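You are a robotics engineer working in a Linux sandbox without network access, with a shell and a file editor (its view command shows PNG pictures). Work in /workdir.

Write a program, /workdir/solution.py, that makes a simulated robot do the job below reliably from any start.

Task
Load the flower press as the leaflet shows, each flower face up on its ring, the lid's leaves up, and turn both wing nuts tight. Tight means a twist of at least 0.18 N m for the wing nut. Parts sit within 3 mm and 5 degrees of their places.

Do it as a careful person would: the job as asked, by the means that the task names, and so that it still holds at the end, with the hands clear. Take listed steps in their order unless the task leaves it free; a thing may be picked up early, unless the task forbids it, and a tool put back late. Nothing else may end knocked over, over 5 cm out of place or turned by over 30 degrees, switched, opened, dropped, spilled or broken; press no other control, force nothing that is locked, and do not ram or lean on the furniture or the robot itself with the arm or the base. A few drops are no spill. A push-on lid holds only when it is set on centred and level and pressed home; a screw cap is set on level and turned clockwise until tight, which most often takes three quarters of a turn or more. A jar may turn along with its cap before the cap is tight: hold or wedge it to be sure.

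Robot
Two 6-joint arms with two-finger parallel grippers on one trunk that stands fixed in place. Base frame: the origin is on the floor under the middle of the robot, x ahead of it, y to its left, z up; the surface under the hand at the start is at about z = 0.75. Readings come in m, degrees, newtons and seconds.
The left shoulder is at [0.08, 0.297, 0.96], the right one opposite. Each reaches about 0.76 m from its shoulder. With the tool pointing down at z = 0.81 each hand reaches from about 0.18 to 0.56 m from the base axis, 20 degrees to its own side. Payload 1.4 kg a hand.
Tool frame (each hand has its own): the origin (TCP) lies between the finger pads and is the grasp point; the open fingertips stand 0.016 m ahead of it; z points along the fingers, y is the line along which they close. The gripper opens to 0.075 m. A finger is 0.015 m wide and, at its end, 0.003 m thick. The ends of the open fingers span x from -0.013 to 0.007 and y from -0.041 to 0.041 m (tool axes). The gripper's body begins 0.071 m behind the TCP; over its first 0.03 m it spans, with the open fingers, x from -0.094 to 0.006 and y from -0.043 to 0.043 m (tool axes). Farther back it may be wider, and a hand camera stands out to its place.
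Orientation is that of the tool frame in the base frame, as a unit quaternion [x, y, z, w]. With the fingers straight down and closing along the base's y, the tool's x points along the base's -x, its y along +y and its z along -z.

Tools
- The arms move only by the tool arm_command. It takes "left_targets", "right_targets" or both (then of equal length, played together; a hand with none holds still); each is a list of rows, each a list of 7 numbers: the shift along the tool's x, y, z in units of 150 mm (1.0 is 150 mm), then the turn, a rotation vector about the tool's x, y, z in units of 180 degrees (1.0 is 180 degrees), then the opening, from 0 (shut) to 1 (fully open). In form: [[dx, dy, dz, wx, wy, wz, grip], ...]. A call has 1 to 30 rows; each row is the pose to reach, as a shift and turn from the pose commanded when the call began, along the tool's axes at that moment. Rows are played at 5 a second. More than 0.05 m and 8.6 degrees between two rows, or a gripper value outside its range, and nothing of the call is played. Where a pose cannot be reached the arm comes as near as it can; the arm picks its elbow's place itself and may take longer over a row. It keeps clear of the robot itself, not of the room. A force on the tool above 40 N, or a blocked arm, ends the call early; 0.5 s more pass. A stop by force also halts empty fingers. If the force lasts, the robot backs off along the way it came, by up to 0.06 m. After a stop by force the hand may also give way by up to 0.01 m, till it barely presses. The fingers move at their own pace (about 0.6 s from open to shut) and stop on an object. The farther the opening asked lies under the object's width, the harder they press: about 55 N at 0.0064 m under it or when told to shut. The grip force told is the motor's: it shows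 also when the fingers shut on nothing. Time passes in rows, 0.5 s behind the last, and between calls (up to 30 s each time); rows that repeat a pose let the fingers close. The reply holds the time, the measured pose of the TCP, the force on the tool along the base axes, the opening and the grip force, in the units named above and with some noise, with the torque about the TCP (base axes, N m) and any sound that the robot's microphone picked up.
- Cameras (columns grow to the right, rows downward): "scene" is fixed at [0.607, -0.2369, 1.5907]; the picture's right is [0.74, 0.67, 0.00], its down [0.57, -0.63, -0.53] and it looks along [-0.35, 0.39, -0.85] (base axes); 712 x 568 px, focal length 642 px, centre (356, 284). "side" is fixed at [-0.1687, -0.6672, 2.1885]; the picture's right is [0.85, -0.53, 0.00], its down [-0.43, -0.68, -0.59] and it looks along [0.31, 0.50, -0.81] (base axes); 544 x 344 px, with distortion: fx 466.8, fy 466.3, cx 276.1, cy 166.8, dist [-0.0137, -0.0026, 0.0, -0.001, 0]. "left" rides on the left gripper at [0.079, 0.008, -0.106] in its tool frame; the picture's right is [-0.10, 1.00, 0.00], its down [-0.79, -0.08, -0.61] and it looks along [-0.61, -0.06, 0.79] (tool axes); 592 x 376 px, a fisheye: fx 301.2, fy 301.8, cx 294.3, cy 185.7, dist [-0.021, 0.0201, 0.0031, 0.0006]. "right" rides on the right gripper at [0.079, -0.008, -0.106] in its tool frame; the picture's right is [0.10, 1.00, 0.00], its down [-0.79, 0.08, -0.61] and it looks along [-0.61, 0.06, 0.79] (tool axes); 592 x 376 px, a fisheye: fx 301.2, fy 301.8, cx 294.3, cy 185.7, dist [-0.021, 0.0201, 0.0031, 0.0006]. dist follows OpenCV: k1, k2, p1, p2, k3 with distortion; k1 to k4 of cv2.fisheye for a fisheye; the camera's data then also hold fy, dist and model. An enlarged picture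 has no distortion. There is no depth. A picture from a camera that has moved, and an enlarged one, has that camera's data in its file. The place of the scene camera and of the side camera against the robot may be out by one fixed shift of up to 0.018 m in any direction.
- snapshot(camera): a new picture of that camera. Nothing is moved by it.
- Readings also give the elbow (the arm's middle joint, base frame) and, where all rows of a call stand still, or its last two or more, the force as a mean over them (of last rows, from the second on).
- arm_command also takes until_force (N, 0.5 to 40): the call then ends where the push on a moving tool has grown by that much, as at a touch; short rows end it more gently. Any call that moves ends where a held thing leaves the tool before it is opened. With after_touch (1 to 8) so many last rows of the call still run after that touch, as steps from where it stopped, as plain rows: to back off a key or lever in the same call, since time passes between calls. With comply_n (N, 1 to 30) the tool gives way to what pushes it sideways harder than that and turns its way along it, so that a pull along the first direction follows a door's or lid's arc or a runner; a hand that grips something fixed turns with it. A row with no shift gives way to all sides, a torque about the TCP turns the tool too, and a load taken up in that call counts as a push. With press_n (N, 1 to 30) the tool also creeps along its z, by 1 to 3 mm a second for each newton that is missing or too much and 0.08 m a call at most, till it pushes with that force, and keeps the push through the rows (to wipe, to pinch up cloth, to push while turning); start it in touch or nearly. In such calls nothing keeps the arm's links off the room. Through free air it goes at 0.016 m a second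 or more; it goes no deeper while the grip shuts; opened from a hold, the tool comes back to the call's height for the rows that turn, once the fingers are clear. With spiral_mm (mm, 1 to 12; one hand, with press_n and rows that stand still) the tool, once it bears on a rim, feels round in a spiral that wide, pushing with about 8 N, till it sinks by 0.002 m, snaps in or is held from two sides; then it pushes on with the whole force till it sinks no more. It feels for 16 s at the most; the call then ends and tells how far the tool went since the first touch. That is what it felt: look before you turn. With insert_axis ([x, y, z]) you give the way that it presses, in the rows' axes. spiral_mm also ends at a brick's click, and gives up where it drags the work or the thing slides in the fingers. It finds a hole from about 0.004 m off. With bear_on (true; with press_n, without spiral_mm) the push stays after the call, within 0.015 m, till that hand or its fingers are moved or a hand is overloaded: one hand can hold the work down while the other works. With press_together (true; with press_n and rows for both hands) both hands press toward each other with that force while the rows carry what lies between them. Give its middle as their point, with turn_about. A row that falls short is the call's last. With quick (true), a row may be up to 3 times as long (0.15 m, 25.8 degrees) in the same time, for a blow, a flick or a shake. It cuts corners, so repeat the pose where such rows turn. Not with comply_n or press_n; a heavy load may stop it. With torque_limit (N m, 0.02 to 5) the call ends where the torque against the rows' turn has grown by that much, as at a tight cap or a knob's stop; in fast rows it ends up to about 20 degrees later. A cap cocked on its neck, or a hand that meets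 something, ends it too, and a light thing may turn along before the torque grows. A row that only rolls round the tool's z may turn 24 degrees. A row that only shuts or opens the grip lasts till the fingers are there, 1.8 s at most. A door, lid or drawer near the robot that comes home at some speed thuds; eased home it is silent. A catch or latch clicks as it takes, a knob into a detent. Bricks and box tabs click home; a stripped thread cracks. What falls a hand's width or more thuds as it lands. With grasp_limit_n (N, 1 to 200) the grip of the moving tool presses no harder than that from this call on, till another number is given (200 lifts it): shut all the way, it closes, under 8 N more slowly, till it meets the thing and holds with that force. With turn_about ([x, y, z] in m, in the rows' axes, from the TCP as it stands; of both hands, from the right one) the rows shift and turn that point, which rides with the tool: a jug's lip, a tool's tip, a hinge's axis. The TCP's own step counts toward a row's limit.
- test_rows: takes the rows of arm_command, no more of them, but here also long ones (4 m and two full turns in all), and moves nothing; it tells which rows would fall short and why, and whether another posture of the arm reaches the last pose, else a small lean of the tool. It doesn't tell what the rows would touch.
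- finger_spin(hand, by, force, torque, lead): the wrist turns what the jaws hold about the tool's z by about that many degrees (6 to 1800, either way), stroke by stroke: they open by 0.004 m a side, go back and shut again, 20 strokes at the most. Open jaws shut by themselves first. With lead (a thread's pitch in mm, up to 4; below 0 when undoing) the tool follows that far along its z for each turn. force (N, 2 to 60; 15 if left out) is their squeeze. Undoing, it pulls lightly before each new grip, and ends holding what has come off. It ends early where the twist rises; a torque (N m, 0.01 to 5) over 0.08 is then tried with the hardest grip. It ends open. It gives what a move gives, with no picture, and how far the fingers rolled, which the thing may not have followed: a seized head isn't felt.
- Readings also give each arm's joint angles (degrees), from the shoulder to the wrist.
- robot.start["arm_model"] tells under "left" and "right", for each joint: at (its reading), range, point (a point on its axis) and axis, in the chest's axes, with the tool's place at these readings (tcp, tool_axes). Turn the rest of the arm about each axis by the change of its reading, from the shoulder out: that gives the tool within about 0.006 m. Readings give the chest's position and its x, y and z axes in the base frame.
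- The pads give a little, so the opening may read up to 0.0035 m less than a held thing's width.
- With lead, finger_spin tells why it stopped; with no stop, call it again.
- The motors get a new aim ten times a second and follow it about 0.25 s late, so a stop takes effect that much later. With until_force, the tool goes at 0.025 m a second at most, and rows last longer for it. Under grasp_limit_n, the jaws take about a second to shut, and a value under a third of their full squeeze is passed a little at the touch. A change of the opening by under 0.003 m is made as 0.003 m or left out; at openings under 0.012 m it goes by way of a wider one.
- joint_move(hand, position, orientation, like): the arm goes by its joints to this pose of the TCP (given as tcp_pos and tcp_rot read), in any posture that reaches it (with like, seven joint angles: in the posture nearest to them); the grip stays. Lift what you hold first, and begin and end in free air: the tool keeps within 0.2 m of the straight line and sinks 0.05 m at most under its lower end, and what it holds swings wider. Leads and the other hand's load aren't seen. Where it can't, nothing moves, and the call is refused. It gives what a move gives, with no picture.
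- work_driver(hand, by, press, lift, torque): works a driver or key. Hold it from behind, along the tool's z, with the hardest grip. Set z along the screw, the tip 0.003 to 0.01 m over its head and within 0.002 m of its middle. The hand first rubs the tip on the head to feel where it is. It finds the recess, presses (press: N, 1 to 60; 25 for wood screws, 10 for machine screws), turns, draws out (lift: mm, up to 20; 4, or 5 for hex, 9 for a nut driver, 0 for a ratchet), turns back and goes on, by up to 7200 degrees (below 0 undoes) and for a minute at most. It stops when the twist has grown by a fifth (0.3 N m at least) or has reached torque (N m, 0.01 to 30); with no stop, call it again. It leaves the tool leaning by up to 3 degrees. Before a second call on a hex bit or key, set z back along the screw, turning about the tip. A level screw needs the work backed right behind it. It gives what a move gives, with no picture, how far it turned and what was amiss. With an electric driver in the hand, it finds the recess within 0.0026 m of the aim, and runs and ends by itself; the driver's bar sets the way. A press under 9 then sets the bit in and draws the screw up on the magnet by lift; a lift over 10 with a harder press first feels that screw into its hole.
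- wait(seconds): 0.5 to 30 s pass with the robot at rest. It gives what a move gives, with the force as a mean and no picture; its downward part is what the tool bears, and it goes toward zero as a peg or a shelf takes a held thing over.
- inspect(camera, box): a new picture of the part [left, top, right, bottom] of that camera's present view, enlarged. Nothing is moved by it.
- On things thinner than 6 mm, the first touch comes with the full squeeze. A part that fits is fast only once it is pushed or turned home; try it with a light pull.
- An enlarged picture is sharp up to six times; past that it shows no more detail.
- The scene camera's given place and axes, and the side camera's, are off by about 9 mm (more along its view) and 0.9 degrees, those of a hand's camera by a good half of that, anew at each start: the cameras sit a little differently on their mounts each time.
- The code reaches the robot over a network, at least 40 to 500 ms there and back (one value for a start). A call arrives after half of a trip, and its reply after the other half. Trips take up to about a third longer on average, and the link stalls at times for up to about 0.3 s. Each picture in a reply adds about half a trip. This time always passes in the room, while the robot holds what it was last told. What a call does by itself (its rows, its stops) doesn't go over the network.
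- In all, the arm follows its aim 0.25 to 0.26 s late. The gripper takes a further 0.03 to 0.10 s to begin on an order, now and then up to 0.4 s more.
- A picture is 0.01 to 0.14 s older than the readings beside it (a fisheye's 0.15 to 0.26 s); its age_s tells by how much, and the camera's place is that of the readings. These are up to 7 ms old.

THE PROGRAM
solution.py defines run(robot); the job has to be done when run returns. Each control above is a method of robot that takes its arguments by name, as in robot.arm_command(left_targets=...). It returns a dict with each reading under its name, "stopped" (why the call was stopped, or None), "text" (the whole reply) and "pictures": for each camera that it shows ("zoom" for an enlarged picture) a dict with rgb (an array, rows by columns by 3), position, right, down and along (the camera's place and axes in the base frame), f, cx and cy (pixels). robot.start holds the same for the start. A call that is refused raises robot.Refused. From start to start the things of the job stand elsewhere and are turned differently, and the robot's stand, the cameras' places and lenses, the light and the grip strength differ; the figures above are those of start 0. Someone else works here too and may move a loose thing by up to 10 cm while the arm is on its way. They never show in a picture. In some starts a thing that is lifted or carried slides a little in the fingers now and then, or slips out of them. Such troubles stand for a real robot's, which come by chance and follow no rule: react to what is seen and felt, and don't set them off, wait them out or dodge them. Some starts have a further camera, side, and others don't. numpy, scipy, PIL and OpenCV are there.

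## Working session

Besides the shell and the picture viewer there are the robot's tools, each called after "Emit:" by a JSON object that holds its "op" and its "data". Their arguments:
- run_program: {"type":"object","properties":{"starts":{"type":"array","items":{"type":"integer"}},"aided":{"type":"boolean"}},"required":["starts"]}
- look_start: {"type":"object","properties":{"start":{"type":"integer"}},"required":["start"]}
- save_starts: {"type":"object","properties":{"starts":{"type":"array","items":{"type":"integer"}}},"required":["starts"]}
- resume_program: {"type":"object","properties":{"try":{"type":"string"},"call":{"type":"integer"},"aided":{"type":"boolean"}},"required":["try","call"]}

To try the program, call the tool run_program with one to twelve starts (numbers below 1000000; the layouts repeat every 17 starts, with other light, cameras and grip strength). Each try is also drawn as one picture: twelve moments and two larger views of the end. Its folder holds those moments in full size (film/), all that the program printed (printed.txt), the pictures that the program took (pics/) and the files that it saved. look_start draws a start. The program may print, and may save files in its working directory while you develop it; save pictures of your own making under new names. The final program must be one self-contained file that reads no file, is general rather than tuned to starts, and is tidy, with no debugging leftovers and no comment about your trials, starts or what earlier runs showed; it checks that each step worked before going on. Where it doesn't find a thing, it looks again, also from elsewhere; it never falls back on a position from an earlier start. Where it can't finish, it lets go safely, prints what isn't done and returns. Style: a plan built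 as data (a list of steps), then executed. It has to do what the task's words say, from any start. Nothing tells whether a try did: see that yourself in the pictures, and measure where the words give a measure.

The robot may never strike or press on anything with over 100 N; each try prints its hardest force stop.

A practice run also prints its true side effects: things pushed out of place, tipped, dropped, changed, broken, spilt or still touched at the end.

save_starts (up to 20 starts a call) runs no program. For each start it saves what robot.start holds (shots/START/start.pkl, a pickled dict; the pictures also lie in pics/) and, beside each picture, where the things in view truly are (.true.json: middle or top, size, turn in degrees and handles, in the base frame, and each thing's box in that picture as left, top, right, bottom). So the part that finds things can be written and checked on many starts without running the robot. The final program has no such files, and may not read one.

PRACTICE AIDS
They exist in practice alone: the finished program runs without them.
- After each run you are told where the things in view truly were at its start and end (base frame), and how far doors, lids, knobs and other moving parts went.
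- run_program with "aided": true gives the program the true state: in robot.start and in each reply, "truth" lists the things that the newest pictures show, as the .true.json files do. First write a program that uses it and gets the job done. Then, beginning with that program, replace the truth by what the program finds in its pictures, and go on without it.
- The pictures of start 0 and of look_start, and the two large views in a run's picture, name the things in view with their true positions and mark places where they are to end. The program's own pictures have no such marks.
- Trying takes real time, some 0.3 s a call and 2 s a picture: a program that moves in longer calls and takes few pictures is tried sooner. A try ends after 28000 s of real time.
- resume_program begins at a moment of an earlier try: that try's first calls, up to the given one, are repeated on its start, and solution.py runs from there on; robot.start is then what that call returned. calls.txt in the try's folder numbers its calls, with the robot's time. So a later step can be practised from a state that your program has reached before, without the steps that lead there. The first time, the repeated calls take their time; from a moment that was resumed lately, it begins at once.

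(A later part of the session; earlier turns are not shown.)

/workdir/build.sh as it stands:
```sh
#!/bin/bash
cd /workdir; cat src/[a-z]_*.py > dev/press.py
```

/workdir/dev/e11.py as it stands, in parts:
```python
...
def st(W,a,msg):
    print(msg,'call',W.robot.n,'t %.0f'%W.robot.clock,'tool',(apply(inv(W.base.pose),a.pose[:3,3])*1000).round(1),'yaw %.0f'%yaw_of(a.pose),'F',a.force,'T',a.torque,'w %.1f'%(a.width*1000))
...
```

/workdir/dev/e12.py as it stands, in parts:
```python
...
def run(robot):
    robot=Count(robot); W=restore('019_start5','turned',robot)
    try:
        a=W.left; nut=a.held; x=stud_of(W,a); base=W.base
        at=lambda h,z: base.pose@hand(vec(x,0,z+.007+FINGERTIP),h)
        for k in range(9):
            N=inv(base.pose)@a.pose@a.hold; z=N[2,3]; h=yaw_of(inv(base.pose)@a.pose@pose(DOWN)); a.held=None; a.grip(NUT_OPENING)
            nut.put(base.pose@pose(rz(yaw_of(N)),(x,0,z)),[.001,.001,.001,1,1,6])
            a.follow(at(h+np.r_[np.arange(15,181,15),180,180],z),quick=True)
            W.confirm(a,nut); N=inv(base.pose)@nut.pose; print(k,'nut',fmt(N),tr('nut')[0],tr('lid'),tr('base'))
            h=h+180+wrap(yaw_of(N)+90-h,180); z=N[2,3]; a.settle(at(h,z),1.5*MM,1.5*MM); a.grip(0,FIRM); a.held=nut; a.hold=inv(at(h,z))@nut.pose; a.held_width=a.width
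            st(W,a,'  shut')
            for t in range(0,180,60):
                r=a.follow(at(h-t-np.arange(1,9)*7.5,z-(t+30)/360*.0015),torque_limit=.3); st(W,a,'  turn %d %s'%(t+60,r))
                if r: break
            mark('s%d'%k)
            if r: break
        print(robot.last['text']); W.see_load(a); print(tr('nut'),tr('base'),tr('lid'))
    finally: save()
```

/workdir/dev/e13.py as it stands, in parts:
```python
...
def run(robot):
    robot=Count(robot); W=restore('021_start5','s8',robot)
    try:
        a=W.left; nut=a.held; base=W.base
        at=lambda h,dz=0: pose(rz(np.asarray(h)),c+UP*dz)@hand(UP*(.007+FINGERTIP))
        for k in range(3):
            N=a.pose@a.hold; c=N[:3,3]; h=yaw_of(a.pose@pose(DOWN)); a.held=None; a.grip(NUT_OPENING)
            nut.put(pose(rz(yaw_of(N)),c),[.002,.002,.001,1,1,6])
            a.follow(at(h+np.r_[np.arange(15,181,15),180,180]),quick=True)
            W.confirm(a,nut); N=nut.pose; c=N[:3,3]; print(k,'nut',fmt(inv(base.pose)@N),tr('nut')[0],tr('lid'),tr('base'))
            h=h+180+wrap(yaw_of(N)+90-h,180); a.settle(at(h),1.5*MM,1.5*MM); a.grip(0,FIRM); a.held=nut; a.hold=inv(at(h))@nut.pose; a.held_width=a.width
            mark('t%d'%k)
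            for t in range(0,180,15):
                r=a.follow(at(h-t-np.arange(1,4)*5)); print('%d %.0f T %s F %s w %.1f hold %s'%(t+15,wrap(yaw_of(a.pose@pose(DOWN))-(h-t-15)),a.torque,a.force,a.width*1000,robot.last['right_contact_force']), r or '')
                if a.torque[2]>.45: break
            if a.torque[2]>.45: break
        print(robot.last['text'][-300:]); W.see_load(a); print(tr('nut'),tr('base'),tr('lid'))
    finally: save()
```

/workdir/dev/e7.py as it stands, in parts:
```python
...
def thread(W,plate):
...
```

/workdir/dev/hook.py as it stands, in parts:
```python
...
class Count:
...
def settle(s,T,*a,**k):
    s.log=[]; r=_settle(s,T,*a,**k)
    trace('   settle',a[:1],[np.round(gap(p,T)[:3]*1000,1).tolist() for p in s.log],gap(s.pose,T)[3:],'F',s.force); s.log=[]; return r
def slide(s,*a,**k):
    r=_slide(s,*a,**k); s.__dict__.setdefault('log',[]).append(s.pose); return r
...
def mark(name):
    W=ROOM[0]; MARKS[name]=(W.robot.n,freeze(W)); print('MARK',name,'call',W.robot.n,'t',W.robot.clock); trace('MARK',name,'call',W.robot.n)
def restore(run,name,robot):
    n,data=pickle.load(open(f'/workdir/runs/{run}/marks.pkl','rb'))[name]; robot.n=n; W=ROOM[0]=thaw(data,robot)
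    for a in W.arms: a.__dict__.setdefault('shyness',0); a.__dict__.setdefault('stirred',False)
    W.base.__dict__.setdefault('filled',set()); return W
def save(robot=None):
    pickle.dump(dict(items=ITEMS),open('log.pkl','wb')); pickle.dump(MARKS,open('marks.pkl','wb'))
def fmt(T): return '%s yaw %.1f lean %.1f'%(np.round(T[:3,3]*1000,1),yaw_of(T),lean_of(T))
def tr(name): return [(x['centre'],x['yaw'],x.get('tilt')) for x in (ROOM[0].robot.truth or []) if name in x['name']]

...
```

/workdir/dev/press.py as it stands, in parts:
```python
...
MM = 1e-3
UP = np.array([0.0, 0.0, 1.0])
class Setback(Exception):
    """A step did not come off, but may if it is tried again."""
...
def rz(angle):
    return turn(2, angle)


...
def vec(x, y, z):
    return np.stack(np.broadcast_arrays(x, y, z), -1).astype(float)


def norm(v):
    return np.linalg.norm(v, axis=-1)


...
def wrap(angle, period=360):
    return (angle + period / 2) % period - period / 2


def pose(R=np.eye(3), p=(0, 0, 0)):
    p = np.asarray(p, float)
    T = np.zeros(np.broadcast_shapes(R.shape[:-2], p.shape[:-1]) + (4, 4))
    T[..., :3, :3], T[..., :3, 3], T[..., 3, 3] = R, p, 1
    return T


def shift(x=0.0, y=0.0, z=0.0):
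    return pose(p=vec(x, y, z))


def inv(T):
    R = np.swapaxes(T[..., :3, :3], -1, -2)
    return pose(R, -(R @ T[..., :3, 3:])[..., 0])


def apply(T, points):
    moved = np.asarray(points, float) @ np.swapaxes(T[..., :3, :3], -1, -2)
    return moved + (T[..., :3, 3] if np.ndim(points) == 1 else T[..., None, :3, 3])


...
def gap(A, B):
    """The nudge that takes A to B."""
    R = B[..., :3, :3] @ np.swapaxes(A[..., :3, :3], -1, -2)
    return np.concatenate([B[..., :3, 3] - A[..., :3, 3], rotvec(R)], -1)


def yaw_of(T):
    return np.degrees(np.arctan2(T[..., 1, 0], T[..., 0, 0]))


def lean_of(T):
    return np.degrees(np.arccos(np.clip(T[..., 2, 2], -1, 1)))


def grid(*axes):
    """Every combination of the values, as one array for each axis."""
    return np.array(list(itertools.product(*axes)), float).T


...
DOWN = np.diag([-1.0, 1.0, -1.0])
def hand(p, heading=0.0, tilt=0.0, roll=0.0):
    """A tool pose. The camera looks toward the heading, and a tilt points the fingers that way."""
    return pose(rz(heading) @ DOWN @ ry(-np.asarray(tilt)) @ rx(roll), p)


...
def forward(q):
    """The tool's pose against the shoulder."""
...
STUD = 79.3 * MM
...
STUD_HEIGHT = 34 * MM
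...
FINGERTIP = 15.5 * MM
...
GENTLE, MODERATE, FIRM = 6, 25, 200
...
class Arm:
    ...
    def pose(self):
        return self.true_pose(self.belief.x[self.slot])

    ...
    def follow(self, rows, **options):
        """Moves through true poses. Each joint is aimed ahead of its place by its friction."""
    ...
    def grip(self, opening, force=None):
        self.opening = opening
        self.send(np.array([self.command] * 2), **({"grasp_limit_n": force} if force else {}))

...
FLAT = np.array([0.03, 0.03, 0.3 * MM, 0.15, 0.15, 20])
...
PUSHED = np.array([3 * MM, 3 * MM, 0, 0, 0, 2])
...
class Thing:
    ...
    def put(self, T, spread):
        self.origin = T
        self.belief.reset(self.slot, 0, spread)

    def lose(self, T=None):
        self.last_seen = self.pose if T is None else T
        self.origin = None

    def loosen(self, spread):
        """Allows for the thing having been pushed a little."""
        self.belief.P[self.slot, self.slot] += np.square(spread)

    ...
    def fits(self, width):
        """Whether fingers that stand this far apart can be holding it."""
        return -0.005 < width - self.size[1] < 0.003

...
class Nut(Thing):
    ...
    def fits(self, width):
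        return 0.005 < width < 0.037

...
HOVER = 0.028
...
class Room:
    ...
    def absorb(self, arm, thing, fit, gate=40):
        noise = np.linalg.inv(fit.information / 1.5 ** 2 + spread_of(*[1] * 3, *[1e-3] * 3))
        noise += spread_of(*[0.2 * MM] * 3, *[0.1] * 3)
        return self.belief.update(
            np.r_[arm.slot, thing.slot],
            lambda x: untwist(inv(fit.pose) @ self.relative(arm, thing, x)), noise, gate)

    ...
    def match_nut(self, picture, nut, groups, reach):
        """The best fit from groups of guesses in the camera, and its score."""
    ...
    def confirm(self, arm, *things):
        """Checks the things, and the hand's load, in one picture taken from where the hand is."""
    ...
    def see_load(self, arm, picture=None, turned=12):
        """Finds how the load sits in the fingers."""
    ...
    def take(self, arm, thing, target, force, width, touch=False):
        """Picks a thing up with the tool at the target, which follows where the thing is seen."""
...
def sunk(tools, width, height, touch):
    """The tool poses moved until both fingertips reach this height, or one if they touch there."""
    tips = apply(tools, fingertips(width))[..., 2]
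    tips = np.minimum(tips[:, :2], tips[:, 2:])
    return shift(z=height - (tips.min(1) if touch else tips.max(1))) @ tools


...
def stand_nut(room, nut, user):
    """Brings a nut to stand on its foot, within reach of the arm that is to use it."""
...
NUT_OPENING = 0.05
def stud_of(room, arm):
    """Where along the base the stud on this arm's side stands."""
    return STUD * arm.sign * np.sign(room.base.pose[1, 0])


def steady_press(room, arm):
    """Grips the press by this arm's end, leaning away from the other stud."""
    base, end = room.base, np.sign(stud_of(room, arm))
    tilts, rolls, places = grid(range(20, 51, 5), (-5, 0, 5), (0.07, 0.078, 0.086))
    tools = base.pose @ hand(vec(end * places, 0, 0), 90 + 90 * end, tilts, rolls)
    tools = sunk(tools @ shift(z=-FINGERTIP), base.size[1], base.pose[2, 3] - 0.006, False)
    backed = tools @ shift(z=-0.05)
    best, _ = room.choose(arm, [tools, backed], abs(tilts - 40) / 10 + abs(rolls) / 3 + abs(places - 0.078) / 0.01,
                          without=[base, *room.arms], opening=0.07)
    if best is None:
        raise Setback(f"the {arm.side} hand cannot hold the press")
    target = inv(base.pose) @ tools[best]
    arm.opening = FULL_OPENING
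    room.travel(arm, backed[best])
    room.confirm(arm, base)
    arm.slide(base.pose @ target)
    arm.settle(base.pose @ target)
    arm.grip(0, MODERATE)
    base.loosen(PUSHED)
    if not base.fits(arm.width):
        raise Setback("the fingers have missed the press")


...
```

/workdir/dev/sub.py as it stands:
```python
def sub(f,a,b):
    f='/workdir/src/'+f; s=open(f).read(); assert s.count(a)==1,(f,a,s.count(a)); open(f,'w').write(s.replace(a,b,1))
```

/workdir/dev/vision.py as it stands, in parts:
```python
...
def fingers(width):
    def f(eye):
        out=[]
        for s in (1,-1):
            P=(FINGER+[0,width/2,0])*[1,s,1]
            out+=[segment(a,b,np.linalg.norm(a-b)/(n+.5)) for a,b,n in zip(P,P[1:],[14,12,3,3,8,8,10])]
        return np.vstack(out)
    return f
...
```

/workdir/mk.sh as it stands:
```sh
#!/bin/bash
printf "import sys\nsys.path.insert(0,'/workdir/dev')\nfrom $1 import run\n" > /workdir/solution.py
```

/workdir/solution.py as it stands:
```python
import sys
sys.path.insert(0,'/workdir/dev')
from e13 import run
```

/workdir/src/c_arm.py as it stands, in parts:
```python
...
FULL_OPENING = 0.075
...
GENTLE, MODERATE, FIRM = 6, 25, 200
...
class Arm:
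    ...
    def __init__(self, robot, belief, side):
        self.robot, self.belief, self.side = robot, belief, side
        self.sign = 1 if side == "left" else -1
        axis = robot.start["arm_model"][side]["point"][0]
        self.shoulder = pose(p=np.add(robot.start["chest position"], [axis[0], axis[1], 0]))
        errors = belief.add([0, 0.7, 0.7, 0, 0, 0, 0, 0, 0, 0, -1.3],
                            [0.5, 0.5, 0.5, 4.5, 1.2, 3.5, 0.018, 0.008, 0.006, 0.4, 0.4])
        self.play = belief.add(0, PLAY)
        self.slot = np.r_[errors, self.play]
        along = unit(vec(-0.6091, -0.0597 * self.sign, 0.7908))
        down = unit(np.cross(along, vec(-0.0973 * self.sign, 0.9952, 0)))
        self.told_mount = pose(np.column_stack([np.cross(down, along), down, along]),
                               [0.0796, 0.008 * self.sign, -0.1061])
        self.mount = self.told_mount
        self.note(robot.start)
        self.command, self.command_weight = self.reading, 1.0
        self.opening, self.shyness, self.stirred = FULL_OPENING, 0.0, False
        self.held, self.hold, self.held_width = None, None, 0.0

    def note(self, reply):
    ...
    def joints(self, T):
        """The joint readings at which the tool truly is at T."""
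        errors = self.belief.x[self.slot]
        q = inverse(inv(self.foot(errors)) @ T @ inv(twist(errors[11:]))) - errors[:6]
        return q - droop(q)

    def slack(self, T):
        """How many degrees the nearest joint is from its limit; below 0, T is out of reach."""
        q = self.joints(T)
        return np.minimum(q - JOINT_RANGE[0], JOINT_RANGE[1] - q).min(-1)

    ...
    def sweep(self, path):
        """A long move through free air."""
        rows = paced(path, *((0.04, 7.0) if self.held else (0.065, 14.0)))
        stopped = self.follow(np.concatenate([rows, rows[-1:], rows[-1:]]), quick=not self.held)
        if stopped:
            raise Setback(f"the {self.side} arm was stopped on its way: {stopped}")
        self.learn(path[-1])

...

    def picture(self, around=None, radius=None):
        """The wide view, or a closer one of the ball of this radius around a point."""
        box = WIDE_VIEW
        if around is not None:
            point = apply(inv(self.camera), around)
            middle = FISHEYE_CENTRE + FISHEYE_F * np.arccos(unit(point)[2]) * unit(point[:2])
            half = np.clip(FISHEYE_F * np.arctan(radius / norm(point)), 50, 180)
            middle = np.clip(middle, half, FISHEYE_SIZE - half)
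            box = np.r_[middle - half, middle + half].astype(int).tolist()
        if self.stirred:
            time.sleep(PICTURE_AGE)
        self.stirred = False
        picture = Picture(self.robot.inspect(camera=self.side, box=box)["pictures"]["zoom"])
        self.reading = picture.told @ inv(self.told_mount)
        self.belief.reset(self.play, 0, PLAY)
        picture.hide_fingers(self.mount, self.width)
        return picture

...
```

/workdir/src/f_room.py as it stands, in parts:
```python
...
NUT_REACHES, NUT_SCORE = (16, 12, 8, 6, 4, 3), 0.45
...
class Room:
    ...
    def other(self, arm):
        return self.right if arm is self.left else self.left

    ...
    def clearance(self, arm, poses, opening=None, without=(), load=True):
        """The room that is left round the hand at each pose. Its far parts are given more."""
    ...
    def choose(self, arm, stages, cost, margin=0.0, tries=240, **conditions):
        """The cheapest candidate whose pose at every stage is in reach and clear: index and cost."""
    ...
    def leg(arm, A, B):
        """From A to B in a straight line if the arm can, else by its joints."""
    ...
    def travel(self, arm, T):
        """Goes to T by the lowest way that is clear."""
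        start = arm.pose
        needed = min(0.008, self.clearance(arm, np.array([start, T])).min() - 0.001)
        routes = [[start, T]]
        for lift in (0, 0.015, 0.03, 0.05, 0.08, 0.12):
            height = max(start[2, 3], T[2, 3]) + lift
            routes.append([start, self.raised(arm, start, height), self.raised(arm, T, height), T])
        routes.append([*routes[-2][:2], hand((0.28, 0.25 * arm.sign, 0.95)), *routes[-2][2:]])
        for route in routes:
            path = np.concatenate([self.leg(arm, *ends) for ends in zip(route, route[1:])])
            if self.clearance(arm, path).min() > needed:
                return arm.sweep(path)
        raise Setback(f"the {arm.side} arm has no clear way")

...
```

```bash
cd /workdir && cat runs/022_start5/printed.txt | cut -c1-220; tail -5 runs/022_start5/calls.txt | cut -c1-200; ls runs/022_start5 runs/022_start5/film
```

```text
0 nut [-80.6   3.   27.4] yaw -114.3 lean 0.2 ([0.359, 0.079, 0.812], 145.0, 0) [([0.344, 0.002, 0.795], -101.0, 0)] [([0.344, 0.001, 0.784], -101.0, 0)]
MARK t0 call 348 t 727.0
15 0 T [ 0.19 -0.06  0.03] F [ 1.5 -0.6 -0.5] w 32.6 hold [-0.1, -0.1, -0.8] 
30 0 T [-0.16 -0.08  0.05] F [-2.8  0.9 -1.1] w 32.6 hold [0.0, -0.5, 0.6] 
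45 -0 T [ 0.01 -0.08  0.02] F [-1.5  0.5 -0.9] w 32.6 hold [0.1, 0.4, 0.5] 
60 0 T [ 0.34 -0.04  0.05] F [ 1.2 -1.7  1.2] w 32.6 hold [-1.1, 1.1, 0.9] 
75 0 T [ 0.18 -0.08  0.02] F [-1.3 -0.4 -1.8] w 32.6 hold [0.4, 0.8, 0.6] 
90 0 T [ 0.04 -0.2   0.05] F [-4.4  1.7 -1.6] w 32.6 hold [1.0, -0.5, -0.6] 
105 -0 T [0.2  0.06 0.03] F [ 2.  -2.1 -0.2] w 32.6 hold [0.4, 0.1, 0.9] 
120 -0 T [ 0.02 -0.15  0.01] F [-1.5  0.1 -1.4] w 32.6 hold [-0.1, 0.6, 0.8] 
135 -0 T [ 0.23 -0.06  0.01] F [ 2.9 -2.   0. ] w 32.6 hold [0.2, -0.5, -0.1] 
150 0 T [0.13 0.04 0.02] F [ 3.1 -1.4 -0.6] w 32.6 hold [1.6, 0.4, 0.4] 
165 0 T [-0.19 -0.22  0.03] F [-1.4  0.7 -0.4] w 32.6 hold [0.6, -0.5, -0.4] 
180 -0 T [-0.05 -0.06  0.05] F [ 0.9 -1.3 -2.2] w 32.6 hold [0.8, 0.7, -0.1] 
1 nut [-81.5   4.1  26.6] yaw 65.9 lean 0.2 ([0.36, 0.079, 0.811], -34.0, 0) [([0.345, 0.002, 0.795], -101.0, 0)] [([0.345, 0.002, 0.784], -101.0, 0)]
MARK t1 call 367 t 756.0
15 0 T [-0.13  0.1   0.02] F [-1.4  0.4  0.5] w 32.6 hold [0.2, 0.4, -0.1] 
30 0 T [0.15 0.05 0.07] F [-1.8 -0.4  0.7] w 32.6 hold [0.2, 0.2, -0.1] 
45 -0 T [-0.04 -0.15  0.05] F [-2.5 -0.1  0.8] w 32.6 hold [0.5, 0.8, 1.0] 
60 -0 T [-0.21  0.06  0.04] F [0.3 0.5 1.1] w 32.6 hold [0.2, -0.8, -0.1] 
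75 0 T [ 0.19 -0.03  0.05] F [-1.1 -1.1  1.4] w 32.6 hold [-0.5, 0.9, 0.0] 
90 0 T [ 0.14 -0.19  0.06] F [-3.3 -0.9  0.7] w 32.6 hold [1.3, 1.8, -1.0] 
105 -0 T [ 0.   -0.12  0.06] F [-1.3  0.7 -0.1] w 32.6 hold [0.1, -0.2, 0.3] 
120 0 T [0.16 0.   0.06] F [ 2.  -0.8  0.8] w 32.6 hold [0.8, 0.0, 0.8] 
135 0 T [ 0.08 -0.21  0.04] F [-0.5 -1.3  0.4] w 32.6 hold [-0.2, 0.4, 0.2] 
150 0 T [ 0.03 -0.27  0.07] F [-2.7  1.   0.3] w 32.6 hold [0.1, 1.1, 0.5] 
165 0 T [0.2  0.   0.05] F [ 1.8 -2.  -0.7] w 32.6 hold [-0.8, 0.0, 0.5] 
180 0 T [-0.01 -0.08  0.05] F [ 0.4 -1.7 -0.6] w 32.6 hold [1.2, 0.7, -0.5] 
2 nut [-81.5   4.6  26.3] yaw -113.1 lean 0.0 ([0.361, 0.079, 0.811], 146.0, 0) [([0.345, 0.002, 0.795], -101.0, 0)] [([0.345, 0.002, 0.784], -101.0, 0)]
MARK t2 call 386 t 784.4
15 0 T [-0.25 -0.26  0.05] F [-2.   1.4  0.2] w 32.6 hold [0.9, -1.0, 1.1] 
30 0 T [-0.3  -0.15  0.04] F [-0.1  1.8  0.6] w 32.6 hold [0.4, -0.9, 1.0] 
45 0 T [0.11 0.13 0.05] F [ 1.6 -0.2  0.5] w 32.6 hold [-0.5, 0.5, 0.1] 
60 0 T [-0.21  0.12  0.04] F [-1.7  0.5  0.2] w 32.6 hold [-0.1, 0.1, 0.1] 
75 0 T [ 0.09 -0.17  0.03] F [-1.4  0.7  0.5] w 32.6 hold [0.7, -0.7, 0.7] 
90 0 T [-0.11 -0.1   0.07] F [-3.2  2.3  0.4] w 32.6 hold [-0.1, -0.4, -0.5] 
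105 0 T [ 0.05 -0.23  0.06] F [-1.1  0.4 -0.5] w 32.6 hold [0.6, 0.4, -0.2] 
120 -0 T [0.13 0.08 0.11] F [ 1.6 -2.6  1.5] w 32.6 hold [0.9, 2.2, -1.2] 
135 0 T [ 0.15 -0.33  0.05] F [-3.   0.6  1. ] w 32.6 hold [1.2, -0.1, 2.1] 
150 0 T [-0.02 -0.33  0.14] F [-2.7 -0.1  0.3] w 32.6 hold [1.2, 0.6, 1.0] 
165 -0 T [ 0.04 -0.13  0.11] F [ 0.9 -2.1  0.7] w 32.6 hold [-0.2, 0.9, 0.2] 
180 0 T [-0.24 -0.04  0.08] F [-0.5  2.2  0.6] w 32.6 hold [-0.3, -1.0, 2.0] 
idth: 0.0558
right_gripper_force: 20.6
right_joint angles: [30.3, 18.8, 0.0, 139.2, -8.7, 60.8, -37.0]
right_elbow: [0.151, -0.247, 1.21]
left joints allow a turn about the tool's z of: [30.0, -210.0]
chest position: [0.0, -0.0, 0.9601]
chest axes: [[1.0, 0.0, 0.0], [0.0, 1.0, 0.0], [0.0, 0.0, 1.0]]
[([0.362, 0.08, 0.81], -34.0, 0), ([0.453, -0.031, 0.769], 176.0, 0)] [([0.346, 0.002, 0.784], -101.0, 0)] [([0.346, 0.002, 0.795], -101.0, 0)]
395 796.9 s arm_command
396 798.4 s arm_command
397 799.8 s arm_command
398 801.1 s arm_command
399 801.7 s inspect
runs/022_start5:
calls.txt
film
film.png
log.pkl
marks.pkl
pics
printed.txt
solution.py
trace.txt

runs/022_start5/film:
00_549s.png
01_579s.png
02_579s.png
03_610s.png
04_644s.png
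05_678s.png
06_678s.png
07_715s.png
08_754s.png
09_794s.png
10_794s.png
11_802s.png
```

```bash
cd /workdir && ./build.sh && cat > dev/e14.py <<'EOF'
from hook import *
from e11 import st
def run(robot):
    robot=Count(robot); W=restore('022_start5','t2',robot)
    try:
        a=W.left; nut=a.held; base=W.base
        at=lambda h,dz=0: pose(rz(np.asarray(h)),c+UP*dz)@hand(UP*(.007+FINGERTIP))
        N=a.pose@a.hold; c=N[:3,3]; h=yaw_of(a.pose@pose(DOWN))
        a.follow(at(h-np.arange(1,25)*7.5)); st(W,a,'turned')
        for k in range(3):
            N=a.pose@a.hold; c=N[:3,3]; h=yaw_of(a.pose@pose(DOWN)); a.held=None; a.grip(NUT_OPENING)
            nut.put(pose(rz(yaw_of(N)),c),[.002,.002,.001,1,1,6])
            a.follow(at(h+np.r_[np.arange(15,181,15),180,180]),quick=True)
            W.confirm(a,nut); N=nut.pose; c=N[:3,3]; print(k,'nut',fmt(inv(base.pose)@N),tr('nut')[0],tr('lid'),tr('base'))
            h=h+180+wrap(yaw_of(N)+90-h,180); a.settle(at(h),1.5*MM,1.5*MM); a.grip(0,FIRM); a.held=nut; a.hold=inv(at(h))@nut.pose; a.held_width=a.width
            mark('u%d'%k)
            for t in range(0,180,15):
                r=a.follow(at(h-t-np.r_[np.arange(1,4)*5,15,15])); print('%d %.1f T %s F %s w %.1f hold %s %s'%(t+15,wrap(yaw_of(a.pose@pose(DOWN))-(h-t-15)),a.torque,a.force,a.width*1000,robot.last['right_contact_force'],robot.last['right_ft_torque']), r or '')
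                if a.torque[2]>.9: break
            if a.torque[2]>.9: break
        print(robot.last['text'][-200:]); W.see_load(a); print(tr('nut'),tr('base'),tr('lid'))
    finally: save()
EOF
./mk.sh e14
```

```text
(no output)
```

Emit:
{"op": "resume_program", "data": {"try": "022_start5", "call": 386, "aided": true}}

```text
start 5: the program crashed; ended at 836 s after 28 calls; force stops 0; side effects: press base is still touched; press pad low is still touched; press lid is still touched; press nut is still touched; picture: runs/023_start5/film.png
truly, at the start (base frame, m): press base middle [0.547, 0.033, 0.784], turned -22.0 degrees; white blotting pad middle [0.359, 0.366, 0.777], turned -88.0 degrees; green blotting pad middle [0.454, 0.369, 0.777], turned -88.0 degrees; press lid middle [0.549, 0.372, 0.781], turned -88.0 degrees; pink cosmos middle [0.559, -0.133, 0.781], turned -88.0 degrees; yellow daisy middle [0.409, -0.137, 0.781], turned -88.0 degrees; purple aster middle [0.484, -0.135, 0.781], turned -88.0 degrees; wing nut middle [0.479, 0.231, 0.764], turned 78.0 degrees; wing nut middle [0.332, 0.161, 0.764], turned 60.0 degrees; blue project board middle [0.456, 0.134, 0.754], turned -88.0 degrees; slatted rest middle [0.454, 0.369, 0.767], turned -88.0 degrees; drying stand middle [0.484, -0.135, 0.769], turned -88.0 degrees
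truly, at the end (base frame, m): press base middle [0.346, 0.003, 0.784], turned -101.0 degrees; white blotting pad middle [0.347, 0.003, 0.777], turned -101.0 degrees; green blotting pad middle [0.347, 0.003, 0.789], turned -101.0 degrees; press lid middle [0.346, 0.004, 0.797], turned -101.0 degrees; purple aster middle [0.339, -0.04, 0.782], turned -88.0 degrees; wing nut middle [0.361, 0.081, 0.81], turned -148.0 degrees; wing nut middle [0.453, -0.031, 0.769], turned 176.0 degrees; blue project board middle [0.456, 0.134, 0.754], turned -88.0 degrees; drying stand middle [0.484, -0.135, 0.769], turned -88.0 degrees; slatted rest middle [0.454, 0.369, 0.767], turned -88.0 degrees; flower press leaflet middle [0.765, 0.05, 0.883], turned -90.0 degrees
aw 67.2 lean 0.3 ([0.362, 0.079, 0.81], -33.0, 0) [([0.346, 0.002, 0.795], -101.0, 0)] [([0.346, 0.002, 0.784], -101.0, 0)]
MARK u0 call 394 t 801.0
15 0.5 T [-0.04 -0.06  0.09] F [-0.6  1.   0.4] w 32.6 hold [-0.2, -1.1, 0.9] [0.01, -0.07, -0.03] 
30 0.6 T [ 0.01 -0.02  0.07] F [-1.1  0.7  0.3] w 32.6 hold [-0.2, -0.8, -0.4] [-0.02, -0.08, -0.1] 
45 0.1 T [-0.16 -0.16  0.08] F [-2.2  1.6 -0.7] w 32.6 hold [-0.2, -1.0, 0.9] [-0.01, 0.1, -0.11] 
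60 0.5 T [0.19 0.08 0.05] F [-0.1 -1.1  0.3] w 32.6 hold [0.0, -0.4, 0.9] [0.04, -0.02, -0.02] 
75 0.1 T [0.19 0.04 0.03] F [-0.3  0.1  0. ] w 32.6 hold [0.2, 0.2, 0.5] [0.04, -0.04, -0.04] 
90 0.1 T [-0.04 -0.08  0.09] F [ 0.2 -0.1  1.1] w 32.6 hold [-0.2, -0.3, 0.7] [0.03, -0.03, -0.05] 
105 0.5 T [ 0.08 -0.1   0.14] F [-0.2 -1.3  0.3] w 32.6 hold [0.3, -0.6, 0.0] [0.04, -0.05, -0.12] 
120 0.3 T [ 0.14 -0.02  0.07] F [ 1.1 -1.8  0. ] w 32.6 hold [0.5, -0.5, 1.0] [0.0, -0.05, -0.08] 
135 0.2 T [ 0.   -0.1   0.06] F [ 1.5 -1.9 -0.6] w 32.6 hold [-0.2, 0.6, 0.9] [0.0, 0.05, -0.12] 
150 0.4 T [ 0.05 -0.07  0.08] F [ 0.8 -1.1 -0.4] w 32.6 hold [-1.0, -0.1, 1.1] [0.04, 0.01, -0.07] 
165 0.6 T [-0.01 -0.13  0.06] F [0.3 0.6 0.2] w 32.6 hold [0.4, -0.2, 0.9] [0.06, 0.04, -0.08] 
180 1.0 T [-0.05 -0.03  0.19] F [ 0.6 -0.6  0.1] w 32.3 hold [0.1, -0.8, -0.3] [-0.01, -0.02, -0.16] 
1 nut [-82.3   7.1  24.9] yaw -99.0 lean 0.3 ([0.363, 0.08, 0.81], 161.0, 0) [([0.347, 0.003, 0.795], -101.0, 1)] [([0.347, 0.003, 0.784], -102.0, 0)]
MARK u1 call 412 t 832.6
15 1.7 T [0.01 0.01 0.18] F [-1.3 -0.7  0.6] w 32.3 hold [-0.5, -0.5, 0.7] [-0.05, -0.12, -0.18] 
Traceback (most recent call last):
  File "/workdir/dev/e14.py", line 18, in run
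    r=a.follow(at(h-t-np.r_[np.arange(1,4)*5,15,15])); print('%d %.1f T %s F %s w %.1f hold %s %s'%(t+15,wrap(yaw_of(a.pose@pose(DOWN))-(h-t-15)),a.torque,a.force,a.width*1000,robot.last['right_contact_force'],robot.last['right_ft_torque']), r or '')
  File "/workdir/dev/press.py", line 640, in follow
    return self.send(np.array(commands), **options)
           ~~~~~~~~~^^^^^^^^^^^^^^^^^^^^^^^^^^^^^^^
  File "/workdir/dev/press.py", line 623, in send
    raise Setback(f"the {thing.name} has slipped out of the fingers")
press.Setback: the second wing nut has slipped out of the fingers
```

```bash
cd /workdir
cat > src/k_turn.py <<'EOF'


# ------------------------------------------------------------------------- turning the nuts tight

PITCH, NUT_OPENING, BOSS_GRIP = 1 * MM, 0.05, UP * (4.5 * MM + FINGERTIP)
SNUG, TIGHT = 0.15, 0.3


def stud_of(room, arm):
    """Where along the base the stud on this arm's side stands."""
    return STUD * arm.sign * np.sign(room.base.pose[1, 0])


def on_stud(room, arm, height):
    return apply(room.base.pose, (stud_of(room, arm), 0, height))


def steady_press(room, arm):
    """Grips the press by this arm's end, leaning away from the other stud."""
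    if arm.steadying:
        return
    base, end = room.base, np.sign(stud_of(room, arm))
    tilts, rolls, places = grid(range(20, 51, 5), (-5, 0, 5), (0.07, 0.078, 0.086))
    tools = base.pose @ hand(vec(end * places, 0, 0), 90 + 90 * end, tilts, rolls)
    tools = sunk(tools @ shift(z=-FINGERTIP), base.size[1], base.pose[2, 3] - 0.006, False)
    backed = tools @ shift(z=-0.05)
    cost = abs(tilts - 40) / 10 + abs(rolls) / 3 + abs(places - 0.078) / 0.01
    best, _ = room.choose(arm, [tools, backed], cost, without=[base, *room.arms], opening=0.07)
    if best is None:
        raise Setback(f"the {arm.side} hand cannot hold the press")
    target = inv(base.pose) @ tools[best]
    arm.opening = FULL_OPENING
    room.travel(arm, backed[best])
    room.confirm(arm, base)
    arm.steadying = True
    arm.slide(base.pose @ target)
    arm.settle(base.pose @ target)
    arm.grip(0, MODERATE)
    base.loosen(PUSHED)
    if not base.fits(arm.width):
        raise Setback("the fingers have missed the press")


def swing(room, arm, point):
    """The first and the last heading of the widest clockwise turn of the tool at a point."""
    ahead = point - arm.shoulder[:3, 3]
    headings = np.degrees(np.arctan2(ahead[1], ahead[0])) + np.arange(150, -151, -5)
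    tools = hand(point, headings)
    free = (arm.slack(tools) > 5) & (
        room.clearance(arm, tools, NUT_OPENING, [room.base, *room.nuts], load=False) > 0)
    if free.sum() < 40:
        raise Setback(f"the {arm.side} hand has no room to turn over its stud")
    runs = ndimage.label(free)[0]
    return headings[runs == np.bincount(runs[free]).argmax()][[0, -1]]


def wind(arm, axis, tool, angle, pace, **options):
    """Turns the tool clockwise about the upright axis through a point, following the thread."""
    angles = np.linspace(0, angle, 1 + int(np.ceil(angle / pace)))[1:]
    screw = pose(rz(-angles), axis - UP * PITCH * angles[:, None] / 360)
    return arm.follow(screw @ pose(p=-axis) @ tool, **options)


def start_nut(room, arm, nut):
    """Sets a nut on this arm's stud, and turns it into the thread."""
    base = room.base
    room.take(arm, nut, stand_nut(room, nut, arm), MODERATE, nut.size[0])
    room.see_load(arm)

    def over(height, heading):
        upright = pose(rz(heading + yaw_of(pose(DOWN) @ arm.hold)), on_stud(room, arm, height))
        return upright @ inv(arm.hold)

    first, last = swing(room, arm, on_stud(room, arm, STUD_HEIGHT) + BOSS_GRIP)
    room.travel(arm, over(STUD_HEIGHT + 0.025, first - 5))
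    steady_press(room, room.other(arm))
    first, last = swing(room, arm, on_stud(room, arm, STUD_HEIGHT) + BOSS_GRIP)
    for _ in range(4):
        arm.sweep(room.leg(arm, arm.pose, over(STUD_HEIGHT + 0.02, first - 5)))
        room.confirm(arm, base)
        room.see_load(arm)
        arm.settle(over(STUD_HEIGHT + 0.003, first - 5), 0.6 * MM)
        pressed = over(STUD_HEIGHT - 0.006, first - 5)
        arm.slide(pressed, 0.002)
        room.see_load(arm)
        foot = (arm.pose @ arm.hold)[:3, 3]
        if (foot - on_stud(room, arm, STUD_HEIGHT))[2] < -1.4 * MM:
            break
        arm.slide(shift(z=0.015) @ arm.pose)
    else:
        raise Setback(f"the {nut.name} does not go onto its stud")
    wind(arm, foot, pressed, first - last - 10, 7.5, torque_limit=SNUG)
    arm.held, nut.loaded = None, True
    nut.put(arm.pose @ arm.hold, FLAT)
    arm.grip(NUT_OPENING)


def see_on_stud(room, arm, nut):
    """Finds how far a nut on its stud is turned, and returns its gap above the lid."""
    foot = nut.pose[:3, 3]
    picture = arm.picture(nut.middle, 0.04)
    guesses = inv(arm.camera) @ pose(rz(np.arange(0, 180, 8)), foot)
    fit, score = room.match_nut(picture, nut, [(guesses, 3)], 0.009)
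    seen = arm.camera @ fit.pose
    if score < NUT_SCORE - 0.08 or lean_of(seen) > 15:
        nut.lose()
        raise Setback(f"the {nut.name} is not on its stud")
    nut.put(pose(rz(yaw_of(seen)), seen[:3, 3]), [*[0.003] * 3, 1, 1, 5])
    room.absorb(arm, nut, fit, np.inf)
    room.base.loosen(PUSHED / 3)
    return (nut.pose[:3, 3] - on_stud(room, arm, room.base.rise))[2]


def face_nut(room, arm, nut):
    """Swings the open hand back round the nut as far as it can. Returns the angle then ahead."""
    point = nut.pose[:3, 3] + BOSS_GRIP
    first, last = swing(room, arm, point)
    heading = first - (first - yaw_of(nut.pose)) % 180
    tool = hand(point, heading)
    if norm(gap(arm.pose, tool)[3:]) > 12:
        arm.sweep(room.leg(arm, arm.pose, tool))
    return tool, heading - last
EOF
python - <<'EOF'
import sys; sys.path.insert(0,'dev')
from sub import sub
sub('c_arm.py',"""        self.held, self.hold, self.held_width = None, None, 0.0
""","""        self.held, self.hold, self.held_width, self.steadying = None, None, 0.0, False
""")
sub('c_arm.py',"""    def picture(self, around""","""    def back_off(self):
        \"\"\"Lets go of what the fingers steady or turn, and draws them back from it.\"\"\"
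        if self.steadying:
            self.steadying = False
            self.grip(FULL_OPENING)
            self.slide(self.pose @ shift(z=-0.05))

    def picture(self, around""")
sub('f_room.py',"""        start = arm.pose
        needed""","""        arm.back_off()
        start = arm.pose
        needed""")
sub('../dev/hook.py',"a.__dict__.setdefault('stirred',False)","a.__dict__.setdefault('stirred',False); a.__dict__.setdefault('steadying',False)")
EOF
./build.sh; cat > dev/t15.py <<'EOF'
from u import *
import hook,io
class R: 
    n=0
W=hook.restore('019_start5','over',R())
base=W.base
for x in (.28,.31,.34,.37,.40,.43):
  for y,yaw in ((0,-90),(.05,-90),(-.05,-90),(0,-70),(0,-110)):
    base.put(pose(rz(yaw),(x,y,.775)),FLAT); out=[]
    for a in W.arms:
        h=W.other(a); end=np.sign(stud_of(W,h))
        T=base.pose@hand(vec(end*.078,0,0),90+90*end,40,0)@shift(z=-FINGERTIP+.006)
        h.reading=h.shoulder@forward(h.joints(T)); h.width=.055
        for n in W.nuts: n.origin=None
        try: f,l=swing(W,a,on_stud(W,a,.03)+BOSS_GRIP); out.append('%.0f..%.0f (%.0f) hold %.0f'%(f,l,f-l,h.slack(T)))
        except Setback as e: out.append(str(e))
    print(x,y,yaw,out)
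EOF
cd dev && python t15.py
```

```text
0.28 0 -90 ['70..-165 (235) hold 25', '165..-70 (235) hold 29']
0.28 0.05 -90 ['82..-158 (240) hold 32', '171..-64 (235) hold 26']
0.28 -0.05 -90 ['64..-171 (235) hold 22', '163..-77 (240) hold 35']
0.28 0 -70 ['71..-169 (240) hold 44', '162..-73 (235) hold 17']
0.28 0 -110 ['73..-162 (235) hold 14', '174..-66 (240) hold 41']
0.31 0 -90 ['74..-161 (235) hold 32', '161..-74 (235) hold 36']
0.31 0.05 -90 ['81..-154 (235) hold 38', '167..-68 (235) hold 33']
0.31 -0.05 -90 ['68..-167 (235) hold 29', '154..-81 (235) hold 42']
0.31 0 -70 ['70..-165 (235) hold 41', '159..-76 (235) hold 22']
0.31 0 -110 ['76..-159 (235) hold 19', '165..-70 (235) hold 38']
0.34 0 -90 ['77..-158 (235) hold 39', '158..-77 (235) hold 43']
0.34 0.05 -90 ['84..-151 (235) hold 45', '164..-66 (230) hold 41']
0.34 -0.05 -90 ['71..-159 (230) hold 37', '151..-84 (235) hold 49']
0.34 0 -70 ['73..-162 (235) hold 38', '156..-79 (235) hold 29']
0.34 0 -110 ['79..-156 (235) hold 25', '162..-73 (235) hold 35']
0.37 0 -90 ['80..-155 (235) hold 47', '155..-80 (235) hold 49']
0.37 0.05 -90 ['86..-149 (235) hold 52', '161..-69 (230) hold 47']
0.37 -0.05 -90 ['74..-156 (230) hold 44', '149..-86 (235) hold 52']
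0.37 0 -70 ['76..-159 (235) hold 36', '154..-76 (230) hold 35']
0.37 0 -110 ['81..-149 (230) hold 32', '159..-76 (235) hold 33']
0.4 0 -90 ['82..-148 (230) hold 52', '153..-77 (230) hold 48']
0.4 0.05 -90 ['88..-147 (235) hold 54', '159..-71 (230) hold 47']
0.4 -0.05 -90 ['76..-154 (230) hold 50', '147..-88 (235) hold 51']
0.4 0 -70 ['79..-156 (235) hold 34', '152..-78 (230) hold 42']
0.4 0 -110 ['83..-147 (230) hold 39', '156..-79 (235) hold 31']
0.43 0 -90 ['84..-146 (230) hold 51', '151..-79 (230) hold 48']
0.43 0.05 -90 ['90..-140 (230) hold 53', '156..-74 (230) hold 47']
0.43 -0.05 -90 ['79..-151 (230) hold 49', '145..-85 (230) hold 50']
0.43 0 -70 ['82..-148 (230) hold 32', '150..-80 (230) hold 50']
0.43 0 -110 ['85..-145 (230) hold 46', '153..-77 (230) hold 29']
```

```bash
cd /workdir && cat >> src/k_turn.py <<'EOF'


def reach_nut(room, arm, nut):
    """Has the other hand steady the press, and lowers the open fingers round a nut on its stud."""
    steady_press(room, room.other(arm))
    if norm(gap(arm.pose, nut.pose)[:2]) > 0.01:
        point = nut.pose[:3, 3] + BOSS_GRIP
        tool = hand(point, swing(room, arm, point)[0] - 50)
        arm.back_off()
        arm.opening = NUT_OPENING
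        room.travel(arm, shift(z=HOVER) @ tool)
        see_on_stud(room, arm, nut)
        arm.slide(pose(tool[:3, :3], nut.pose[:3, 3] + BOSS_GRIP))


def stroke(room, arm, nut, pace, torque, most=360):
    """Grips the nut's boss and turns it. Returns whether the twist rose by this torque."""
    tool, angle = face_nut(room, arm, nut)
    arm.settle(tool, 1.5 * MM, 1.2 * MM)
    arm.grip(0, FIRM)
    stopped = None
    if 0.008 < arm.width < 0.018:
        hold = inv(arm.pose) @ nut.pose
        stopped = wind(arm, nut.pose[:3, 3], tool, min(angle, most), pace, torque_limit=torque)
        nut.put(pose(rz(yaw_of(arm.pose @ hold)), (arm.pose @ hold)[:3, 3]), FLAT)
    arm.grip(NUT_OPENING)
    return stopped


def run_down(room, arm, nut):
    """Turns a nut down its stud until it is about to touch the lid."""
    reach_nut(room, arm, nut)
    for _ in range(20):
        face_nut(room, arm, nut)
        left = see_on_stud(room, arm, nut)
        if left < 0.6 * MM or stroke(room, arm, nut, 7.5, SNUG):
            return
    raise Setback(f"the {nut.name} does not run down its stud")
EOF
./build.sh; grep MARK runs/019_start5/printed.txt; cat > dev/e15.py <<'EOF'
from hook import *
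from e11 import st
import press
_see=press.see_on_stud
def see(W,a,nut):
    g=_see(W,a,nut); print('t %.0f gap %.1f'%(W.robot.clock,g*1000),fmt(inv(W.base.pose)@nut.pose),[x for x in tr('nut') if x[0][2]>.8],tr('lid')); return g
press.see_on_stud=see
_wind=press.wind
def wind(a,*k,**o):
    w=a.width; r=_wind(a,*k,**o); print('   wind %.0f w %.1f %.1f'%(k[2],w*1000,a.width*1000),a.torque,a.force,r or ''); return r
press.wind=wind
def run(robot):
    robot=Count(robot); W=restore('019_start5','stood',robot)
    try:
        nuts=sorted(W.nuts,key=lambda n:-n.pose[1,3])
        for a,nut in zip(W.arms,nuts):
            start_nut(W,a,nut); mark('started'+a.side)
            run_down(W,a,nut); mark('down'+a.side)
            if a is W.left: a.slide(shift(z=HOVER)@a.pose)
    finally: save()
EOF
./mk.sh e15
```

```text
MARK stood call 229 t 492.9
MARK over call 246 t 533.4
MARK turned call 256 t 548.9
```

Emit:
{"op": "resume_program", "data": {"try": "019_start5", "call": 229, "aided": true}}

```text
start 5: the program ran to its end; ended at 993 s after 225 calls; force stops 0; side effects: press base is still touched; press lid is still touched; picture: runs/024_start5/film.png
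truly, at the start (base frame, m): press base middle [0.547, 0.033, 0.784], turned -22.0 degrees; white blotting pad middle [0.359, 0.366, 0.777], turned -88.0 degrees; green blotting pad middle [0.454, 0.369, 0.777], turned -88.0 degrees; press lid middle [0.549, 0.372, 0.781], turned -88.0 degrees; pink cosmos middle [0.559, -0.133, 0.781], turned -88.0 degrees; yellow daisy middle [0.409, -0.137, 0.781], turned -88.0 degrees; purple aster middle [0.484, -0.135, 0.781], turned -88.0 degrees; wing nut middle [0.479, 0.231, 0.764], turned 78.0 degrees; wing nut middle [0.332, 0.161, 0.764], turned 60.0 degrees; blue project board middle [0.456, 0.134, 0.754], turned -88.0 degrees; slatted rest middle [0.454, 0.369, 0.767], turned -88.0 degrees; drying stand middle [0.484, -0.135, 0.769], turned -88.0 degrees
truly, at the end (base frame, m): press base middle [0.344, 0.002, 0.784], turned -100.0 degrees; white blotting pad middle [0.345, 0.002, 0.777], turned -100.0 degrees; green blotting pad middle [0.345, 0.002, 0.786], turned -100.0 degrees; press lid middle [0.344, 0.002, 0.795], turned -100.0 degrees; wing nut middle [0.358, 0.08, 0.811], turned 26.0 degrees; wing nut middle [0.33, -0.076, 0.811], turned 106.0 degrees; blue project board middle [0.456, 0.134, 0.754], turned -88.0 degrees; drying stand middle [0.484, -0.135, 0.769], turned -88.0 degrees; slatted rest middle [0.454, 0.369, 0.767], turned -88.0 degrees; flower press leaflet middle [0.765, 0.05, 0.883], turned -90.0 degrees
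00.0, 0)]
MARK downleft call 338 t 732.9
   wind 225 w 33.0 33.0 [-0.13  0.09  0.07] [1.2 0.3 1.6] 
MARK startedright call 372 t 802.0
t 805 gap 4.7 [77.8 -0.1 30.7] yaw 121.2 lean 0.4 [([0.358, 0.08, 0.811], 26.0, 0), ([0.33, -0.076, 0.816], 21.0, 0)] [([0.344, 0.002, 0.795], -100.0, 0)]
   wind 97 w 11.2 11.2 [-0.06 -0.02  0.06] [-0.2 -2.1  2.5] 
t 822 gap 4.2 [77.5 -0.8 30.2] yaw -155.0 lean 0.5 [([0.358, 0.08, 0.811], 26.0, 0), ([0.33, -0.076, 0.815], -76.0, 0)] [([0.344, 0.002, 0.795], -100.0, 0)]
   wind 180 w 11.9 11.7 [-0.02  0.06  0.04] [ 2.1  1.8 -0.5] 
t 840 gap 3.9 [77.5 -0.8 29.9] yaw -154.8 lean 0.5 [([0.358, 0.08, 0.811], 26.0, 0), ([0.33, -0.076, 0.815], 105.0, 0)] [([0.344, 0.002, 0.795], -100.0, 0)]
   wind 181 w 12.8 12.4 [-0.13 -0.01 -0.01] [ 1.7  0.8 -0.6] 
t 860 gap 3.5 [77.5 -1.2 29.5] yaw -154.3 lean 0.6 [([0.358, 0.08, 0.811], 26.0, 0), ([0.33, -0.076, 0.814], -75.0, 0)] [([0.344, 0.002, 0.795], -100.0, 0)]
   wind 181 w 12.4 12.1 [ 0.05 -0.01  0.06] [1.9 0.1 3.6] 
t 878 gap 2.9 [77.5 -1.2 28.9] yaw -154.5 lean 0.5 [([0.358, 0.08, 0.811], 26.0, 0), ([0.33, -0.076, 0.814], 105.0, 0)] [([0.344, 0.002, 0.795], -100.0, 0)]
   wind 181 w 12.4 12.2 [ 0.01 -0.03  0.  ] [-1.5 -0.7  0.2] 
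t 898 gap 2.1 [77.4 -1.7 28.1] yaw -154.8 lean 0.5 [([0.358, 0.08, 0.811], 26.0, 0), ([0.329, -0.076, 0.813], -76.0, 0)] [([0.344, 0.002, 0.795], -100.0, 0)]
   wind 181 w 11.9 11.6 [-0.06  0.01  0.05] [2.2 0.2 1.3] 
t 916 gap 1.9 [77.5 -1.  27.9] yaw -154.2 lean 0.6 [([0.358, 0.08, 0.811], 26.0, 0), ([0.33, -0.076, 0.813], 105.0, 0)] [([0.344, 0.002, 0.795], -100.0, 0)]
   wind 181 w 11.6 11.4 [-0.13  0.06  0.06] [0.1 1.5 0.1] 
t 934 gap 2.5 [78.3 -0.8 28.5] yaw -155.2 lean 0.7 [([0.358, 0.08, 0.811], 26.0, 0), ([0.33, -0.076, 0.812], -75.0, 0)] [([0.344, 0.002, 0.795], -100.0, 0)]
   wind 180 w 11.6 11.2 [-0.05  0.01  0.05] [1.5 0.1 0.4] 
t 953 gap 1.0 [77.9 -1.3 27. ] yaw -152.7 lean 0.3 [([0.358, 0.08, 0.811], 26.0, 0), ([0.33, -0.076, 0.812], 107.0, 0)] [([0.344, 0.002, 0.795], -100.0, 0)]
   wind 183 w 12.1 11.6 [-0.04  0.02  0.03] [ 1.3  1.1 -0.3] 
t 972 gap 0.9 [77.7 -1.1 26.9] yaw -152.5 lean 0.3 [([0.358, 0.08, 0.811], 26.0, 0), ([0.33, -0.076, 0.811], -73.0, 0)] [([0.344, 0.002, 0.795], -100.0, 0)]
   wind 183 w 11.2 10.9 [-0.04  0.05  0.03] [ 1.4 -0.5  1.1] 
t 992 gap 0.1 [77.5 -0.9 26.1] yaw -153.0 lean 0.4 [([0.358, 0.08, 0.811], 26.0, 0), ([0.33, -0.076, 0.811], 106.0, 0)] [([0.344, 0.002, 0.795], -100.0, 0)]
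MARK downright call 454 t 991.9
```

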